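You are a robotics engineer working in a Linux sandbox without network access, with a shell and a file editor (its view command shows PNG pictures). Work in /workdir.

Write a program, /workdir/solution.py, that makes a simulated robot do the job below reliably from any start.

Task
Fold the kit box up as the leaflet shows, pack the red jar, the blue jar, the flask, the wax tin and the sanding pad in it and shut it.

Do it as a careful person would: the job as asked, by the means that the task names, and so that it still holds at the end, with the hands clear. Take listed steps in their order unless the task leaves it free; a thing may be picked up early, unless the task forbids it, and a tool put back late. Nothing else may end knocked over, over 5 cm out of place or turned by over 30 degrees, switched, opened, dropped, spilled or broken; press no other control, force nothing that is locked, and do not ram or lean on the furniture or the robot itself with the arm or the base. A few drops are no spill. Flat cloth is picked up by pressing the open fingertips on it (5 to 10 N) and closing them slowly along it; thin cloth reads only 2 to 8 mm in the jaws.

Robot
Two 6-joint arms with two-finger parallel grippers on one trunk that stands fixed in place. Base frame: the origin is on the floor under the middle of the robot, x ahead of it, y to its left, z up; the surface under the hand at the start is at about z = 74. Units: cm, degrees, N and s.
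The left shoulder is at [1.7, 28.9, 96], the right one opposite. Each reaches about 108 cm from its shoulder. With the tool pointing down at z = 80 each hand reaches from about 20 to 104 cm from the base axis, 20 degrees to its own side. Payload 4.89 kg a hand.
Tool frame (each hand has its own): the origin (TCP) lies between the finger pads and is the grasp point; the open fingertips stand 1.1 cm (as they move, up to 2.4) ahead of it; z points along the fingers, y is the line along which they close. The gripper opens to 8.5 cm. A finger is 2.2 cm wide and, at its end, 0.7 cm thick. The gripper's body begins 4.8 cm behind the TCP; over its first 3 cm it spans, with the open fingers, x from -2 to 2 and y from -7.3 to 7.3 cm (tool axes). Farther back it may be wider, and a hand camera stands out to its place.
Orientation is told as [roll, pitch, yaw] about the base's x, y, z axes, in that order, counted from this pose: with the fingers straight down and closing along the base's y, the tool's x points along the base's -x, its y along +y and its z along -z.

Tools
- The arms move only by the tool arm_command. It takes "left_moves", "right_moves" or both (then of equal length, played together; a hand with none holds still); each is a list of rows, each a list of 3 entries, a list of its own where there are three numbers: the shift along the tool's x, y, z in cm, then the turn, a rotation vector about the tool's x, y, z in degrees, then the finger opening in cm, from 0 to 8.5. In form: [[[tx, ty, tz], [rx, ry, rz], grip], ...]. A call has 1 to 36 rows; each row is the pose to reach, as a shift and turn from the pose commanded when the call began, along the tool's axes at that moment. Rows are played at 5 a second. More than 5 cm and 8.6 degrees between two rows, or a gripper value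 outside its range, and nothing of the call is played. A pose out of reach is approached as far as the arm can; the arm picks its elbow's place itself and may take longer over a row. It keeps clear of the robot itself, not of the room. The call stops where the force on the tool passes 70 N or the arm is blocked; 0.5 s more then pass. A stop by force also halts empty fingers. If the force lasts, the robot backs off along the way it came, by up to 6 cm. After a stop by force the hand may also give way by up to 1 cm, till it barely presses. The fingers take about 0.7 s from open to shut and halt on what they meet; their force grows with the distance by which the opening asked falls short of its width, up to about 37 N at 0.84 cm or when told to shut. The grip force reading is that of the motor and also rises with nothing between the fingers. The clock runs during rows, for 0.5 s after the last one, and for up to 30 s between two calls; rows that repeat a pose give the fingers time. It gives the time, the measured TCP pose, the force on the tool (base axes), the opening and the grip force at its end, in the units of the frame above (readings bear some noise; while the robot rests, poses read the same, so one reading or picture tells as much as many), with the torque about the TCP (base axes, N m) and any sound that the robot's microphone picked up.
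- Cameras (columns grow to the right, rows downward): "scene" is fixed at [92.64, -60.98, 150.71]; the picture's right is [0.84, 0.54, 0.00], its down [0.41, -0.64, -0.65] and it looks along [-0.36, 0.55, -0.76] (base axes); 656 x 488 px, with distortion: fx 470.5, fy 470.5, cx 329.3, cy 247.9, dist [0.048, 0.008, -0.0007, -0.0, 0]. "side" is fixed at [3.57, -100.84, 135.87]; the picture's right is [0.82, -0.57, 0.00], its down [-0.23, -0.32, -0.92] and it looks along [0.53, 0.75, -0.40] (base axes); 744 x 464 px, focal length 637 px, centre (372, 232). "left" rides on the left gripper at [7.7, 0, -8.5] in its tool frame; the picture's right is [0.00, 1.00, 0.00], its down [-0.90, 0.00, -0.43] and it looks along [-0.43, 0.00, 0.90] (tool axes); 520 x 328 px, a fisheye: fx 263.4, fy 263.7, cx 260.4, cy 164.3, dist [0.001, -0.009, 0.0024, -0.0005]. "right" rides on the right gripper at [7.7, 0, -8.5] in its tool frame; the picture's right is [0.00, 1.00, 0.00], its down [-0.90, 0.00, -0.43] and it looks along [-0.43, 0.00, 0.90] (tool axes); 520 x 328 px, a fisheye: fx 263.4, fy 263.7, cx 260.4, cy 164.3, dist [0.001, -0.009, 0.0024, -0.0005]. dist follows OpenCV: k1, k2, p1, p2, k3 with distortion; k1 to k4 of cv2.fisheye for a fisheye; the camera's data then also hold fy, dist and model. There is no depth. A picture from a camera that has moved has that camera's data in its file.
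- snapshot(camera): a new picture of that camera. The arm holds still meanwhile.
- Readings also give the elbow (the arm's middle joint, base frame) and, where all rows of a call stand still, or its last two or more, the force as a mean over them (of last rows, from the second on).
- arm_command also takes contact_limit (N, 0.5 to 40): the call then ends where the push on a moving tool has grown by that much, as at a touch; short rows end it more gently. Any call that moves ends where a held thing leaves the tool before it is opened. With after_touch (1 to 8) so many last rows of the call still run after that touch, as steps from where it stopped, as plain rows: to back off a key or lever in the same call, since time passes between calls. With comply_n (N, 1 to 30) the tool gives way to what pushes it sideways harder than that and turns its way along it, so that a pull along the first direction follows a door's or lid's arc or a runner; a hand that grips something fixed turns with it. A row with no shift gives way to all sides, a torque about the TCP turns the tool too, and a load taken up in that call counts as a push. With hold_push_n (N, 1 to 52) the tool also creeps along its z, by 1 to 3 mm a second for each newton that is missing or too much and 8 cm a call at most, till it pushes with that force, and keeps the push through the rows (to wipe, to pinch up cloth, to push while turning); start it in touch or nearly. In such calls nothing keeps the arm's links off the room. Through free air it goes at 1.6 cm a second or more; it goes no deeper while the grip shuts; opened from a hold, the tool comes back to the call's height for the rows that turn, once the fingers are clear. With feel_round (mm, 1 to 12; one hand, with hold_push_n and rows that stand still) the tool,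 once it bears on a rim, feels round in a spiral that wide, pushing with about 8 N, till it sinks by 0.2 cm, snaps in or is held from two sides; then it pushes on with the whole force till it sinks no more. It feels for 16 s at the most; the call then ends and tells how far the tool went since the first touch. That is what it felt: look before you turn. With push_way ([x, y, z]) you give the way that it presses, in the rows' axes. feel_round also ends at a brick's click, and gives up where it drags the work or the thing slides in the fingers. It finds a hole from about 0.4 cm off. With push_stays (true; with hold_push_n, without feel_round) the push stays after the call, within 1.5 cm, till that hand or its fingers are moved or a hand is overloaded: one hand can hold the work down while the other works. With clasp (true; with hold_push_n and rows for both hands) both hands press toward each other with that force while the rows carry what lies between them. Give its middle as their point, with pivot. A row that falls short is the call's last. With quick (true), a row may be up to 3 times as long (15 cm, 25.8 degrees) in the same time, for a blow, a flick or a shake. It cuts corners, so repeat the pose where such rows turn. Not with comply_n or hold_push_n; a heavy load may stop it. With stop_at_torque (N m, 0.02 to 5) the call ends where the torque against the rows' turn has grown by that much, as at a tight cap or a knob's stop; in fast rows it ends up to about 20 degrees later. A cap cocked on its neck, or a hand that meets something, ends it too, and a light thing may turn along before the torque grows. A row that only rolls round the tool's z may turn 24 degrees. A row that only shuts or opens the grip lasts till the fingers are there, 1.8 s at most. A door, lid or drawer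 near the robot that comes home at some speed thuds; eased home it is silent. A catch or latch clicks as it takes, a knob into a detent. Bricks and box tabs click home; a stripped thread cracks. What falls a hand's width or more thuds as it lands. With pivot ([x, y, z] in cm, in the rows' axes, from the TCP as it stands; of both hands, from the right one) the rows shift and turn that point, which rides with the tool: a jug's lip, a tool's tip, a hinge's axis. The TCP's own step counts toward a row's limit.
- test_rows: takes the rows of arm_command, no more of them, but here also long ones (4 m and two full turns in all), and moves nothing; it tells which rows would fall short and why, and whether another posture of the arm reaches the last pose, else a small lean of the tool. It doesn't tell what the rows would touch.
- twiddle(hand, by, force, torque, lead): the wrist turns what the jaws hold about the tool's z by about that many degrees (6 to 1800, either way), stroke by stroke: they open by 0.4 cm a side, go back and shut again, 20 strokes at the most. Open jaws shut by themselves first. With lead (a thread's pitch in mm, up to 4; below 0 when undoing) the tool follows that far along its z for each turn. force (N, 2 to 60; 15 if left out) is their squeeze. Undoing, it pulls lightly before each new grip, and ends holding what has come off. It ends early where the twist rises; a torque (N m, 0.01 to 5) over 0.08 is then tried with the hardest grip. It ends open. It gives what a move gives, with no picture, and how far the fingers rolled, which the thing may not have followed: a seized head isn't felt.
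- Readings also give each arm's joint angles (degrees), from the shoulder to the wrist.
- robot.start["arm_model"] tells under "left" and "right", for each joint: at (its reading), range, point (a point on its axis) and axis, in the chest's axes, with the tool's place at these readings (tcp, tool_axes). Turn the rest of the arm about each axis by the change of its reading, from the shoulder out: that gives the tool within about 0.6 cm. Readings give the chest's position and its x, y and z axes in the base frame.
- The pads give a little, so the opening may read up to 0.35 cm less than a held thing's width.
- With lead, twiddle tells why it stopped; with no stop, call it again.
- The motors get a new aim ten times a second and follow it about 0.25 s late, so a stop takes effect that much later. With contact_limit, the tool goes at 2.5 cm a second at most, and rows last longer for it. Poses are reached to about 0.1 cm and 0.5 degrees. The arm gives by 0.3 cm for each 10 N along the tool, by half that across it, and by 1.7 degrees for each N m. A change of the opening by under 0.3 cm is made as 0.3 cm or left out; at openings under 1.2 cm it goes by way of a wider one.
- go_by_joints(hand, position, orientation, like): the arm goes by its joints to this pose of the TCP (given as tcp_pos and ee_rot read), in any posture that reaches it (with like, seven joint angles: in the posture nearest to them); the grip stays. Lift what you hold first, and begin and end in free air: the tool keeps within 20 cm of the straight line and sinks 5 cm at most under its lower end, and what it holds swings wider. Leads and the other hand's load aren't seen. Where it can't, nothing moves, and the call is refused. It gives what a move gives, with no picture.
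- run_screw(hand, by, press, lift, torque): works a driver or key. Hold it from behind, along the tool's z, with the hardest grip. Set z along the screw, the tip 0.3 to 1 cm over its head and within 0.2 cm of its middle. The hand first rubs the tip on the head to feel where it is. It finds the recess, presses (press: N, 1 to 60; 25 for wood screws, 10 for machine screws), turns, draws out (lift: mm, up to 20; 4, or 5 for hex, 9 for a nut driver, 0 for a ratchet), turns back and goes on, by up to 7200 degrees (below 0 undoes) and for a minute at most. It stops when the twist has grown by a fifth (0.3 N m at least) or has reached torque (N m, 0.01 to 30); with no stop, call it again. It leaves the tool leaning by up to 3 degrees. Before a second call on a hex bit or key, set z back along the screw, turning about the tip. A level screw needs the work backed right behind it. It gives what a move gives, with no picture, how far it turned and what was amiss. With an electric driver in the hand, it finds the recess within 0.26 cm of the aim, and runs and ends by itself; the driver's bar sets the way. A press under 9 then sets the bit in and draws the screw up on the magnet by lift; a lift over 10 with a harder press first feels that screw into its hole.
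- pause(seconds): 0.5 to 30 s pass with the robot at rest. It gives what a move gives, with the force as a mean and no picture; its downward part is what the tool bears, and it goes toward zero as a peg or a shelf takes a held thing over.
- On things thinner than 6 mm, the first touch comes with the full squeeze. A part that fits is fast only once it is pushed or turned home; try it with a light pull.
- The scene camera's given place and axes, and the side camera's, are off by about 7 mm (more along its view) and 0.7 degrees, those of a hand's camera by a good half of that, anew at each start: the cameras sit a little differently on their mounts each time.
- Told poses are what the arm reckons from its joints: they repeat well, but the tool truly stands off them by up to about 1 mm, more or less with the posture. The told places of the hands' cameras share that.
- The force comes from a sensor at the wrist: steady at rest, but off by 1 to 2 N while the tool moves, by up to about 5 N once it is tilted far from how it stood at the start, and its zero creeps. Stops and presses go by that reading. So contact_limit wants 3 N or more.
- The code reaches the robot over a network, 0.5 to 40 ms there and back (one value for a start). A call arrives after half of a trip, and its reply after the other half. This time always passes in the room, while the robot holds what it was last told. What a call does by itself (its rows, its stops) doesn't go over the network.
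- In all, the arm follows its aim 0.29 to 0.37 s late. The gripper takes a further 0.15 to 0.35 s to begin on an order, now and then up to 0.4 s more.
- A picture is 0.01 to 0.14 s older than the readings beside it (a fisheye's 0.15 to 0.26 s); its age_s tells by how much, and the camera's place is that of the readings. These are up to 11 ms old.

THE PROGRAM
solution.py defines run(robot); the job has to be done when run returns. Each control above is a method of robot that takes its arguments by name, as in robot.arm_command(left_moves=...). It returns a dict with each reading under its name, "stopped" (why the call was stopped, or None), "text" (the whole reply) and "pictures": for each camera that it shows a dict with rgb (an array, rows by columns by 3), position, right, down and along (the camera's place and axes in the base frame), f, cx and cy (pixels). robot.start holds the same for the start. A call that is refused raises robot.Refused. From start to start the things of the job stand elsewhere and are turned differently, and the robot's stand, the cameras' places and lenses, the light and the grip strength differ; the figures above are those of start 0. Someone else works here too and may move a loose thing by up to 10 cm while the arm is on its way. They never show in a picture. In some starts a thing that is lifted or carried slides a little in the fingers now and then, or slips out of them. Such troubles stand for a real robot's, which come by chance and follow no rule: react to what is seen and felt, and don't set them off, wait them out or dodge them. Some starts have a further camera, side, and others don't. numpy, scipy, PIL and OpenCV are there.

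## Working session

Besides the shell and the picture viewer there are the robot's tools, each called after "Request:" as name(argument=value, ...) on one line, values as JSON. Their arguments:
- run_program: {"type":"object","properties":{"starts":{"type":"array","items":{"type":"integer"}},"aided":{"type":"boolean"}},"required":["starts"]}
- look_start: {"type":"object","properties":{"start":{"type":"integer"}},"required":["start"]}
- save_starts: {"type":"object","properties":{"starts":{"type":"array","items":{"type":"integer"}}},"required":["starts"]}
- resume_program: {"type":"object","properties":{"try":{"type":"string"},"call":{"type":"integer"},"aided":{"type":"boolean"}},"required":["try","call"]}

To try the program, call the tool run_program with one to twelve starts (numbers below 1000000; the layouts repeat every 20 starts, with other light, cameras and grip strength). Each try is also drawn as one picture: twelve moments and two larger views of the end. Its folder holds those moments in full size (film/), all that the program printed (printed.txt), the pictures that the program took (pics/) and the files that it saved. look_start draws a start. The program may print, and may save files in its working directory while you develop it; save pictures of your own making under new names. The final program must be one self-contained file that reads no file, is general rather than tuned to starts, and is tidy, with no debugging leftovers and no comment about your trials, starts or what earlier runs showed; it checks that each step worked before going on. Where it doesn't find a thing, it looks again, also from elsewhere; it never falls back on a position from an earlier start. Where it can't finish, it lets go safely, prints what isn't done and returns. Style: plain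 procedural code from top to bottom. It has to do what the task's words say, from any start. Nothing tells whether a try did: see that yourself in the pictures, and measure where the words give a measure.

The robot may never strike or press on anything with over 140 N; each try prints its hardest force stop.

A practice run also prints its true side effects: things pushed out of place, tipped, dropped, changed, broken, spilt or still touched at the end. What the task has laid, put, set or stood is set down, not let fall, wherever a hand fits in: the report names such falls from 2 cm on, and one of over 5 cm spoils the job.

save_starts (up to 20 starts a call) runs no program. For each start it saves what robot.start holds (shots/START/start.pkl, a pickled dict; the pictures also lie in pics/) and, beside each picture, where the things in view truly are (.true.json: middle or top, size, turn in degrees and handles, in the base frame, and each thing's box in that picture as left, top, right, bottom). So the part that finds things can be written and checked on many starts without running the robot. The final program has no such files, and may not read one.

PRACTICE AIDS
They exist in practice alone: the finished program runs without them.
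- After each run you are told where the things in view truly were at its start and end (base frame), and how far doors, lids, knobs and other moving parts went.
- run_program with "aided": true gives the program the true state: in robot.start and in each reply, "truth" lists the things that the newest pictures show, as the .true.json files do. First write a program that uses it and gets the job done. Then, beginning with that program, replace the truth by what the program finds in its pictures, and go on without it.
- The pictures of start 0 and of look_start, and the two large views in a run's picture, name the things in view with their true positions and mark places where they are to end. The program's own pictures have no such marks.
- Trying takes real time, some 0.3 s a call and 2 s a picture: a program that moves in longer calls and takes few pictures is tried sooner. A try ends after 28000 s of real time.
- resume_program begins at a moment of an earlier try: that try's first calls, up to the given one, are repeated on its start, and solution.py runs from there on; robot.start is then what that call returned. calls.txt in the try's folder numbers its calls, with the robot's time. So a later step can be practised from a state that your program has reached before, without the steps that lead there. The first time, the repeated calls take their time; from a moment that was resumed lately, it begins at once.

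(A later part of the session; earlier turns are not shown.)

View /tmp/o.png

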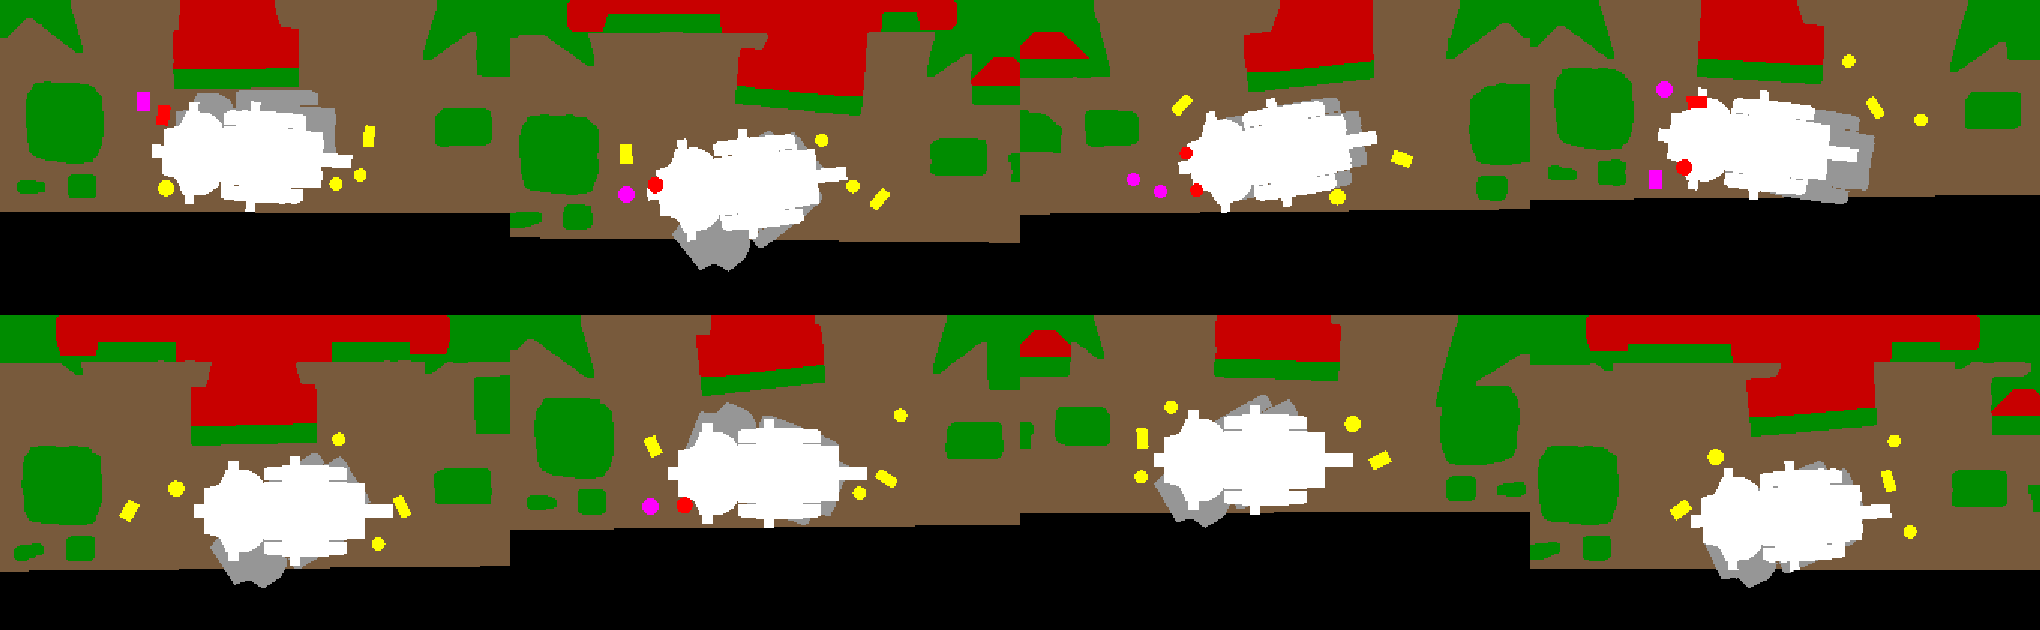

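```bash
cd /workdir; ls; ls src dev t; wc -l src/*.py dev/*.py; cat src/1_motion.py
```

```text
__pycache__
dev
mk.sh
pics
runs
shots
solution.py
src
start0
t
dev:
a_core.py
b_fold.py
cam.py
dbg.py
e1.py
e10.py
e11.py
e12.py
e13.py
e14.py
e15.py
e16.py
e17.py
e2.py
e3.py
e4.py
e5.py
e6.py
e7.py
e8.py
e9.py
lib0.py

src:
1_motion.py
2_box_sight.py
3_bench.py
4_handling.py

t:
common.py
layout.py
outline.py
outline2.py
t1.py
t2.py
t3.py
t4.py
  245 src/1_motion.py
  260 src/2_box_sight.py
  221 src/3_bench.py
  367 src/4_handling.py
  148 dev/a_core.py
  166 dev/b_fold.py
   26 dev/cam.py
   58 dev/dbg.py
   21 dev/e1.py
   22 dev/e10.py
   20 dev/e11.py
   49 dev/e12.py
   52 dev/e13.py
   52 dev/e14.py
   56 dev/e15.py
   32 dev/e16.py
   22 dev/e17.py
   32 dev/e2.py
    6 dev/e3.py
   24 dev/e4.py
   17 dev/e5.py
   32 dev/e6.py
   34 dev/e7.py
    9 dev/e8.py
   20 dev/e9.py
   61 dev/lib0.py
 2052 total
"""Folds the kit box, packs five things in it and shuts it.

Lengths are in cm and angles in degrees. The box frame has its origin under the middle of the base, y toward
the lid and z up. The program works with the lid on the robot's left; where the blank lies the other way round,
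all readings and commands are mirrored, so that LID_HAND is always the hand on the lid's side.
"""
import re

import cv2
import numpy as np
from scipy import ndimage
from scipy.spatial.transform import Rotation

X, Y, Z = np.eye(3)
DOWN = np.diag([-1.0, 1.0, -1.0])
TABLE = 74.0
LID_HAND, FRONT_HAND = HANDS = 'left', 'right'
SIDE = {LID_HAND: 1, FRONT_HAND: -1}
OPEN = 8.5
REACH = 90.0
S = {}


class Trouble(Exception):
    """A step did not go as it should."""


# ---------------------------------------------------------------- geometry

def sin(degrees):
    return np.sin(np.radians(degrees))


def cos(degrees):
    return np.cos(np.radians(degrees))


def wrap(degrees, period=360):
    return (degrees + period / 2) % period - period / 2


def turn(axis, degrees):
    return Rotation.from_rotvec(np.radians(degrees) * np.asarray(axis, float)).as_matrix()


def placed(points, pose):
    """Flat points (n, 2) in the room, for one pose (x, y, yaw) or for many."""
    pose = np.asarray(pose, float)[..., None, :]
    c, s = cos(pose[..., 2]), sin(pose[..., 2])
    x, y = points[..., 0], points[..., 1]
    return np.stack([c * x - s * y, s * x + c * y], -1) + pose[..., :2]


def seen_from(points, pose):
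    """The reverse of placed."""
    pose = np.asarray(pose, float)
    return placed(points - pose[..., None, :2], pose * [0, 0, -1])


def in_room(points, box=None):
    x, y, yaw = S['box'] if box is None else box
    return np.asarray(points, float) @ turn(Z, yaw).T + [x, y, TABLE]


def in_box(points):
    return (np.asarray(points, float) - in_room([0, 0, 0])) @ turn(Z, S['box'][2])


def box_way(direction):
    return turn(Z, S['box'][2]) @ np.asarray(direction, float)


def posture(yaw, lean=0.0, toward=Y):
    """Tool axes: fingers down and turned by yaw, then the hand leant toward a side."""
    return turn(np.cross(Z, toward), lean) @ turn(Z, yaw) @ DOWN


def tip_length(gap):
    return float(np.interp(gap, [0, 2, 3, 4, 5, 6, 7, 8.5], [2.4, 2.38, 2.32, 2.22, 2.07, 1.87, 1.62, 1.1]))


def at(point, axes, gap=0.0):
    """The hand pose (TCP, axes, opening) that has the middle of the fingertips at a point of the room."""
    return np.asarray(point, float) - axes[:, 2] * tip_length(gap), axes, gap


def at_box(point, axes, gap=0.0):
    return at(in_room(point), turn(Z, S['box'][2]) @ axes, gap)


def shifted(pose, by):
    return pose[0] + by, pose[1], pose[2]


def with_gap(pose, gap):
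    """The same fingertip place with another opening."""
    return at(pose[0] + pose[1][:, 2] * tip_length(pose[2]), pose[1], gap)


def stretch(hand, wrist):
    """How far the wrist (..., 3) is from the arm's root."""
    return np.linalg.norm(wrist - [6, 42 * SIDE[hand], 96], axis=-1)


def wrist_of(pose):
    return pose[0] - 24.2 * pose[1][:, 2]


# ---------------------------------------------------------------- readings and moves

def real(hand):
    return hand if S['flip'][1] > 0 else HANDS[1 - HANDS.index(hand)]


def reading(hand, name):
    return S['reply'][real(hand) + '_' + name]


def force(hand):
    return np.array(reading(hand, 'ft_force')) * S['flip']


def measured(hand):
    axes = Rotation.from_euler('xyz', reading(hand, 'ee_rot'), degrees=True).as_matrix() @ DOWN
    return np.array(reading(hand, 'tcp_pos')) * S['flip'], axes * np.outer(S['flip'], S['flip'])


def tip_of(hand):
    place, axes = measured(hand)
    return place + axes[:, 2] * tip_length(reading(hand, 'finger_gap'))


def take_poses():
    for hand in HANDS:
        S[hand] = (*measured(hand), float(np.clip(reading(hand, 'finger_gap'), 0, OPEN)))


def note(reply):
    S['reply'] = reply
    S['clicks'] += sum(line.count('click') for line in reply['text'].split('\n') if line.startswith('heard'))


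def rest(seconds):
    note(S['robot'].pause(seconds=seconds))


def lean_and_yaw(hand, axes):
    """Tool axes as a lean (rotation vector) and a yaw that is counted within the wrist's range."""
    across = np.cross(Z, -axes[:, 2])
    size = np.linalg.norm(across)
    lean = across / max(size, 1e-9) * np.arctan2(size, -axes[2, 2])
    flat = Rotation.from_rotvec(-lean).as_matrix() @ axes @ DOWN
    middle = -40 * SIDE[hand]
    return lean, wrap(np.degrees(np.arctan2(flat[1, 0], flat[0, 0])) - middle) + middle


def between(hand, a, b, share):
    (lean_a, yaw_a), (lean_b, yaw_b) = lean_and_yaw(hand, a[1]), lean_and_yaw(hand, b[1])
    axes = Rotation.from_rotvec(lean_a + (lean_b - lean_a) * share).as_matrix() @ posture(yaw_a + (yaw_b - yaw_a) * share)
    return a[0] + (b[0] - a[0]) * share, axes, a[2] + (b[2] - a[2]) * share


def rows_needed(hand, a, b, cm, deg):
    (lean_a, yaw_a), (lean_b, yaw_b) = lean_and_yaw(hand, a[1]), lean_and_yaw(hand, b[1])
    angle = np.degrees(np.linalg.norm(lean_b - lean_a)) + abs(yaw_b - yaw_a)
    return max(1, int(np.ceil(max(np.linalg.norm(b[0] - a[0]) / cm, angle / deg) - 1e-6)))


def cut_into_rows(paths, cm, deg):
    rows = {hand: [S[hand]] for hand in paths}
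    for i in range(max(len(path) for path in paths.values())):
        legs = {hand: (rows[hand][-1], path[min(i, len(path) - 1)]) for hand, path in paths.items()}
        count = max(rows_needed(hand, *leg, cm, deg) for hand, leg in legs.items())
        for hand, leg in legs.items():
            rows[hand] += [between(hand, *leg, (j + 1) / count) for j in range(count)]
    return {hand: path[1:] for hand, path in rows.items()}


def play(rows, options):
    """One arm_command; afterwards S[hand] is the pose from which the next rows count."""
    flip, call = S['flip'], dict(options)
    for hand, path in rows.items():
        place, axes, _ = S[hand]
        call[real(hand) + '_moves'] = [
            [(axes.T @ (p - place) * flip).tolist(),
             (np.degrees(Rotation.from_matrix(axes.T @ a).as_rotvec()) * flip * flip[1]).tolist(),
             float(np.clip(gap, 0, OPEN))] for p, a, gap in path]
        if 'hold_push_n' in options:
            call['push_way'] = (axes.T @ -Z * flip).tolist()
    note(S['robot'].arm_command(**call))
    stopped = S['reply']['stopped']
    for hand, path in rows.items():
        S[hand] = path[-1]
        place, axes = measured(hand)
        astray = np.linalg.norm(place - S[hand][0]) > 0.13 or np.linalg.norm(axes - S[hand][1]) > 0.025
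        free = np.linalg.norm(force(hand)) < 3.5
        if stopped or 'hold_push_n' in options or (free and astray):
            gap = float(np.clip(reading(hand, 'finger_gap'), 0, OPEN)) if stopped and hand not in S['held'] else S[hand][2]
            S[hand] = place - (0 if free else 0.03) * force(hand), axes, gap
    return stopped


def move(paths, cm=4.5, deg=8.3, **options):
    """Takes each hand through its poses. Tells whether a touch, or the loss of a held thing, ended the move."""
    paths = {hand: path if isinstance(path, list) else [path] for hand, path in paths.items()}
    for _ in range(30):
        rows = cut_into_rows(paths, cm, deg)
        stopped = play({hand: path[:36] for hand, path in rows.items()}, options)
        done = 36
        if stopped and 'left the tool' in stopped:
            if any(hand in S['held'] for hand in paths):
                return True
            row = re.search(r'row (\d+)', stopped)
            done = int(row.group(1)) - 1 if row else 0
        elif stopped and 'contact_limit' in options and 'changed' in stopped:
            return True
        elif stopped:
            raise Trouble('the arm met something: ' + stopped)
        paths = {hand: path[done:] for hand, path in rows.items()}
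        if not any(paths.values()):
            return False
    raise Trouble('a move did not come to its end')


def lower(hand, pose, height):
    """Goes above a pose, then down to it, feeling for anything in the way."""
    move({hand: shifted(pose, Z * height)})
    if move({hand: pose}, cm=1.0, contact_limit=12):
        move({hand: shifted(pose, Z * height)})
        raise Trouble('something is in the way of the fingers')


def press(hands, newtons, stay=True):
    move({hand: [S[hand]] * 7 for hand in hands}, hold_push_n=newtons, **({'push_stays': True} if stay else {}))
    if any(force(hand)[2] < 0.5 * newtons for hand in hands):
        raise Trouble('the fingers found nothing to press on')


def lift(hand, height):
    """Raises the fingertips to at least this height over the table."""
    rise = TABLE + height - tip_of(hand)[2]
    if rise > 0:
        move({hand: shifted(S[hand], Z * (rise + 0.03 * max(force(hand)[2], 0)))})
```

```bash
cd /workdir; cat src/2_box_sight.py
```

```text
# ---------------------------------------------------------------- the box as a model

HALF = 0.15
NEAR, FAR = -1, 1
END = {NEAR: 'near ', FAR: 'far '}


def strip(y0, half0, y1, half1):
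    return [(-half0, y0), (half0, y0), (half1, y1), (-half1, y1)]


def box_model():
    """Hinges as name: (parent, point, way out), and convex pieces of card as (name, corners), all lying flat."""
    hinges = {'front wall': ('base', -8.16 * Y, -Y), 'wall top': ('front wall', -13.68 * Y, -Y),
              'inner wall': ('wall top', -14.35 * Y, -Y), 'back wall': ('base', 8.16 * Y, Y),
              'lid': ('back wall', 13.65 * Y, Y), 'flap': ('lid', 28.96 * Y, Y)}
    pieces = [('base', strip(-8.16, 9.65, 8.16, 9.65)), ('front wall', strip(-8.16, 9.75, -13.68, 9.75)),
              ('wall top', strip(-13.68, 9.45, -14.35, 9.45)), ('inner wall', strip(-14.35, 9.38, -19.55, 9.12)),
              ('back wall', strip(8.16, 9.75, 13.65, 9.75)), ('lid', strip(13.65, 9.22, 28.96, 9.22)),
              ('flap', strip(28.96, 8.7, 33.58, 7.6))]
    ear = np.array([(10, 7.82), (15, 7.82), (15, 11.8), (14, 13.77), (10, 13.77)])
    wing = np.array([(9.22, 14.3), (10.3, 14.45), (11.6, 15.55), (12.8, 17.25), (13.88, 19.4), (13.88, 26.4), (9.22, 28.35)])
    for sx, end in END.items():
        hinges[end + 'side'] = 'base', 9.65 * sx * X, sx * X
        hinges[end + 'front ear'] = end + 'side', -7.82 * Y, -Y
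        hinges[end + 'back ear'] = end + 'side', 7.82 * Y, Y
        hinges[end + 'wing'] = 'lid', 9.22 * sx * X, sx * X
        pieces += [(end + 'side', np.array([(9.65, -7.82), (15.2, -7.82), (15.2, 7.82), (9.65, 7.82)]) * [sx, 1]),
                   (end + 'front ear', ear * [sx, -1]), (end + 'back ear', ear * [sx, 1]), (end + 'wing', wing * [sx, 1]),
                   ('inner wall', np.add(strip(-19.55, 1.65, -19.87, 1.65), [5.35 * sx, 0]))]
    return hinges, [(name, np.array(corners, float)) for name, corners in pieces]


def piece_sides(corners):
    """For each side of a convex piece: its start, its run and its outward normal."""
    runs = np.roll(corners, -1, 0) - corners
    normals = runs[:, ::-1] * [1, -1] / np.linalg.norm(runs, axis=1)[:, None]
    return corners, runs, normals * np.sign(((corners - corners.mean(0)) * normals).sum(1))[:, None]


def beyond_piece(corners, points):
    """About how far flat points lie outside a piece; below 0 inside it."""
    starts, _, normals = piece_sides(corners)
    return (points @ normals.T - (starts * normals).sum(1)).max(-1)


def model_tables():
    """Each piece as a slab of planes, points along the edges of its faces, and points spread over it."""
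    slabs, edges, spread = [], [], []
    grid = np.stack(np.meshgrid(np.arange(-16, 16, 0.5), np.arange(-20, 34, 0.5)), -1).reshape(-1, 2) + 0.1
    for name, corners in PIECES:
        index = PANELS.index(name)
        starts, runs, normals = piece_sides(corners)
        joined = np.min([beyond_piece(other, starts + runs / 2 + 0.05 * normals) for _, other in PIECES], 0) < 0
        slabs.append((index, np.vstack([np.c_[normals, 0 * joined], Z, -Z]),
                      np.r_[(starts * normals).sum(1), 2 * HALF, 0], np.r_[joined, True, True]))
        for start, run in zip(starts, runs):
            length = np.linalg.norm(run)
            for s in np.arange(0.5, length - 0.4, 0.7):
                edges += [(index, *(start + run * s / length), z, *(run / length), 0) for z in (0, 2 * HALF)]
        spread += [(index, *point, HALF) for point in grid[beyond_piece(corners, grid) < 0]]
    return slabs, np.array(edges), np.array(spread)


HINGES, PIECES = box_model()
PANELS = ['base', *HINGES]
SLABS, EDGES, SPREAD = model_tables()


def panel_frames(box, folds):
    """For each panel the rotation and the shift that take its flat coordinates to the room."""
    frames = {'base': (turn(Z, box[2]), np.array([box[0], box[1], TABLE]))}
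    for name, (parent, point, out) in HINGES.items():
        axes, shift = frames[parent]
        fold, pivot = turn(np.cross(out, Z), folds[name]), point + HALF * Z
        frames[name] = axes @ fold, axes @ (pivot - fold @ pivot) + shift
    return [np.array(part) for part in zip(*frames.values())]


def on_panels(frames, table, along=0.0):
    """Rows of EDGES or SPREAD as points of the room."""
    index = table[:, 0].astype(int)
    points = table[:, 1:4] + (along * table[:, 4:7] if along else 0)
    return np.einsum('nij,nj->ni', frames[0][index], points) + frames[1][index]


def shows_white(frames, eye, rays):
    """Whether each ray meets a white face of the card first, not a brown cut edge or the table."""
    nearest, white = np.full(len(rays), np.inf), np.zeros(len(rays), bool)
    for index, normals, offsets, is_white in SLABS:
        planes = normals @ frames[0][index].T
        rate = rays @ planes.T + 1e-12
        distance = (offsets - planes @ (eye - frames[1][index])) / rate
        entries = np.where(rate < 0, distance, -np.inf)
        entry = entries.max(1)
        hit = (entry < np.where(rate > 0, distance, np.inf).min(1)) & (entry > 0) & (entry < nearest)
        nearest[hit], white[hit] = entry[hit], is_white[entries.argmax(1)[hit]]
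    return white


# ---------------------------------------------------------------- pictures

def camera_of(picture, mount=None):
    """Place and axes of a picture's camera, corrected for the way it truly sits on its mount."""
    mount = S['mount'][picture['camera']] if mount is None else mount
    axes = np.array([picture['right'], picture['down'], picture['along']]) * S['flip']
    return picture['position'] * S['flip'] + mount[:3] @ axes, turn(mount[3:], 1) @ axes


def fisheye(picture, angle):
    return angle * (1 + sum(k * angle ** (2 * i + 2) for i, k in enumerate(picture['dist'][:4])))


def project(picture, points, mount=None):
    eye, axes = camera_of(picture, mount)
    local = (points - eye) @ axes.T
    radius = np.maximum(np.hypot(local[..., 0], local[..., 1]), 1e-9)
    scale = fisheye(picture, np.minimum(np.arctan2(radius, local[..., 2]), 1.5)) / radius
    return local[..., :2] * scale[..., None] * [picture['f'], picture['fy']] + [picture['cx'], picture['cy']]


def unproject(picture, pixel, height):
    """The point at this height over the table that a pixel shows."""
    eye, axes = camera_of(picture)
    flat = (pixel - np.array([picture['cx'], picture['cy']])) / [picture['f'], picture['fy']]
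    radius, angles = max(np.linalg.norm(flat), 1e-9), np.linspace(0, 1.5, 300)
    angle = np.interp(radius, fisheye(picture, angles), angles)
    ray = np.r_[flat / radius * np.sin(angle), np.cos(angle)] @ axes
    return eye + ray * (TABLE + height - eye[2]) / min(ray[2], -0.05)


def sample(image, pixels):
    """The image between its pixels; not a number outside it."""
    return ndimage.map_coordinates(image, [pixels[..., 1], pixels[..., 0]], order=1, cval=np.nan)


def hue(rgb):
    """Warmth (red over blue) and greenness, both free of brightness."""
    red, green, blue = np.moveaxis(np.log(rgb + 4.0), -1, 0)
    return red - blue, green - (red + blue) / 2


def wood_colour(picture):
    """The bench's colour in a view from high up: the warmer part of what lies at its level under the hands."""
    grid = np.stack(np.meshgrid(np.arange(45, 85), np.arange(-50, 50), [TABLE]), -1).reshape(-1, 3)
    rgb = np.stack([sample(picture['smooth'][..., i], project(picture, grid)) for i in range(3)], -1)
    rgb = rgb[np.nan_to_num(rgb[:, 1]) > 0.6 * np.nanmedian(rgb[:, 1])]
    warmth = hue(rgb)[0]
    return np.median(rgb[(warmth > np.percentile(warmth, 65)) & (warmth < np.percentile(warmth, 95))], 0)


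def develop(picture):
    """Adds maps of brightness, of hue against white, of bare wood, and one that rises on white card."""
    rgb = picture['rgb'].astype(np.float32)
    picture['smooth'] = cv2.GaussianBlur(rgb, (0, 0), 1.2)
    if picture['camera'] not in S['wood']:
        S['wood'][picture['camera']] = wood_colour(picture)
    wood = S['wood'][picture['camera']]
    grey = picture['smooth'].mean(2)
    level = np.percentile(grey, 70)
    warmth, green = np.array(hue(picture['smooth'])) - (np.array(hue(wood)) - [0.21, 0.01])[:, None, None]
    black = ndimage.binary_opening(grey < 0.28 * level, np.ones((5, 5)))
    card = cv2.GaussianBlur(rgb[..., 2] / wood[2] - 0.9 * rgb[..., 0] / wood[0], (0, 0), 0.8) * wood.mean() / (0.35 * level)
    picture.update(grey=grey / level, warmth=warmth, green=green, black=ndimage.binary_dilation(black, iterations=4))
    picture['card'] = np.where(picture['black'], np.nan, card)
    picture['woody'] = 1.0 * ((np.abs(warmth - 0.25) < 0.13) & (np.abs(green - 0.01) < 0.045) & (grey > 0.3 * level))
    return picture


def photograph(*hands):
    rest(0.6)
    return [develop(dict(S['robot'].snapshot(camera=real(hand))['pictures'][real(hand)], camera=real(hand))) for hand in hands]


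# ---------------------------------------------------------------- fitting the model to pictures

def visible_edges(picture, frames, edges):
    """The edge points that should show white on one side only, their pixels, and the way to the other side."""
    eye, _ = camera_of(picture)
    points, ahead = on_panels(frames, edges), on_panels(frames, edges, 0.1)
    across = np.cross(points - eye, ahead - points)
    across *= 0.1 / np.maximum(np.linalg.norm(across, axis=1), 1e-9)[:, None]
    white = shows_white(frames, eye, np.vstack([points + across, points - across]) - eye).reshape(2, -1)
    pixels = project(picture, points)
    run = project(picture, ahead) - pixels
    normals = run[:, ::-1] * [1, -1] / np.maximum(np.linalg.norm(run, axis=1), 1e-9)[:, None]
    outward = np.sign(((project(picture, points + across) - pixels) * normals).sum(1)) * np.where(white[0], -1, 1)
    keep = (white[0] != white[1]) & (np.linalg.norm(run, axis=1) > 0.15) & np.isfinite(sample(picture['card'], pixels))
    return edges[keep], pixels[keep], (normals * outward[:, None])[keep]


def steps_across(picture, pixels, normals, radius):
    """Offsets along each normal, and how much the card map drops at each of them."""
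    offsets = np.arange(-radius - 1.5, radius + 1.6, 0.5)
    line = pixels[:, None] + offsets[:, None] * normals[:, None]
    level = sum(sample(picture['card'], line + s * (normals[:, ::-1] * [1, -1])[:, None]) for s in (-2, 0, 2)) / 3
    return offsets[3:-3], np.nan_to_num(level[:, :-6] - level[:, 6:])


def match_edges(picture, frames, radius):
    """The model's edge points for which an edge is found nearby, where that is, and how many were looked for."""
    edges, pixels, normals = visible_edges(picture, frames, EDGES)
    offsets, drop = steps_across(picture, pixels, normals, radius)
    best = (drop * np.exp(-0.5 * (offsets / (1.3 * radius)) ** 2)).argmax(1).clip(1, len(offsets) - 2)
    before, peak, after = (drop[np.arange(len(drop)), best + k] for k in (-1, 0, 1))
    fine = 0.5 * (before - after) / np.minimum(before - 2 * peak + after, -1e-6)
    good = (peak > 0.1) & (np.abs(fine) < 1.5)
    found = pixels + (offsets[best] + 0.5 * fine)[:, None] * normals
    return edges[good], found[good], normals[good], len(edges)


def fit_box(pictures, radii=(10, 6, 3, 3), calibrate=False):
    """Refines the box's place and folds, or else its place and the cameras' mounts. Gives the share of edges that fit."""
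    def unpack(values):
        if calibrate:
            return values[:3], S['fold'], dict(zip(HANDS, values[3:].reshape(2, 6)))
        return values[:3], dict(zip(HINGES, values[3:])), S['mount']

    def misses(values):
        box, folds, mounts = unpack(values)
        frames = panel_frames(box, folds)
        return np.concatenate([((project(picture, on_panels(frames, edges), mounts[picture['camera']]) - found) * normals).sum(1)
                               for picture, (edges, found, normals, _) in zip(pictures, matches)])

    if calibrate:
        values = np.r_[S['box'], S['mount']['left'], S['mount']['right']]
        expected, spread = np.r_[S['box'], np.zeros(12)], np.r_[3, 3, 6, np.full(12, 0.4)]
    else:
        values = np.r_[S['box'], [S['fold'][name] for name in HINGES]]
        expected, spread = values.copy(), np.r_[1, 1, 2, [3.0 if S['fold'][name] else 0.01 for name in HINGES]]
    for radius in radii:
        matches = [match_edges(picture, panel_frames(S['box'], S['fold']), radius) for picture in pictures]
        miss = misses(values)
        slope = np.stack([(misses(values + 0.01 * step) - miss) / 0.01 for step in np.eye(len(values))], 1)
        change = np.zeros(len(values))
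        for scale in np.geomspace(radius / 2, max(0.6, radius / 6), 6):
            weighted = slope.T / (1 + ((miss + slope @ change) / scale) ** 2)
            change = np.linalg.solve(weighted @ slope + np.diag(spread ** -2.0), (expected - values) / spread ** 2 - weighted @ miss)
        values = values + change
        S['box'], S['fold'], S['mount'] = unpack(values)
    return (np.abs(misses(values)) < 1.5).sum() / max(60, sum(match[3] for match in matches))


def fold_evidence(pictures, folds, names):
    """How well these panels, folded so, agree with the edges in the pictures and keep off bare wood."""
    frames, indices, total = panel_frames(S['box'], folds), [PANELS.index(name) for name in names], 0.0
    for picture in pictures:
        _, pixels, normals = visible_edges(picture, frames, EDGES[np.isin(EDGES[:, 0], indices)])
        total += (np.clip(steps_across(picture, pixels, normals, 1.5)[1].max(1) / 0.2, 0, 1) - 0.4).sum()
        inside = project(picture, on_panels(frames, SPREAD[np.isin(SPREAD[:, 0], indices)]))
        total -= 0.1 * (sample(picture['woody'], inside) > 0.5).sum()
    return total


def find_fold(pictures, name, low, high, riders=()):
    angles = np.arange(low, high, 2.0) + 0.01
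    scores = [fold_evidence(pictures, {**S['fold'], name: angle}, [name, *riders]) for angle in angles]
    S['fold'][name] = angles[np.argmax(ndimage.gaussian_filter1d(scores, 0.7))]
```

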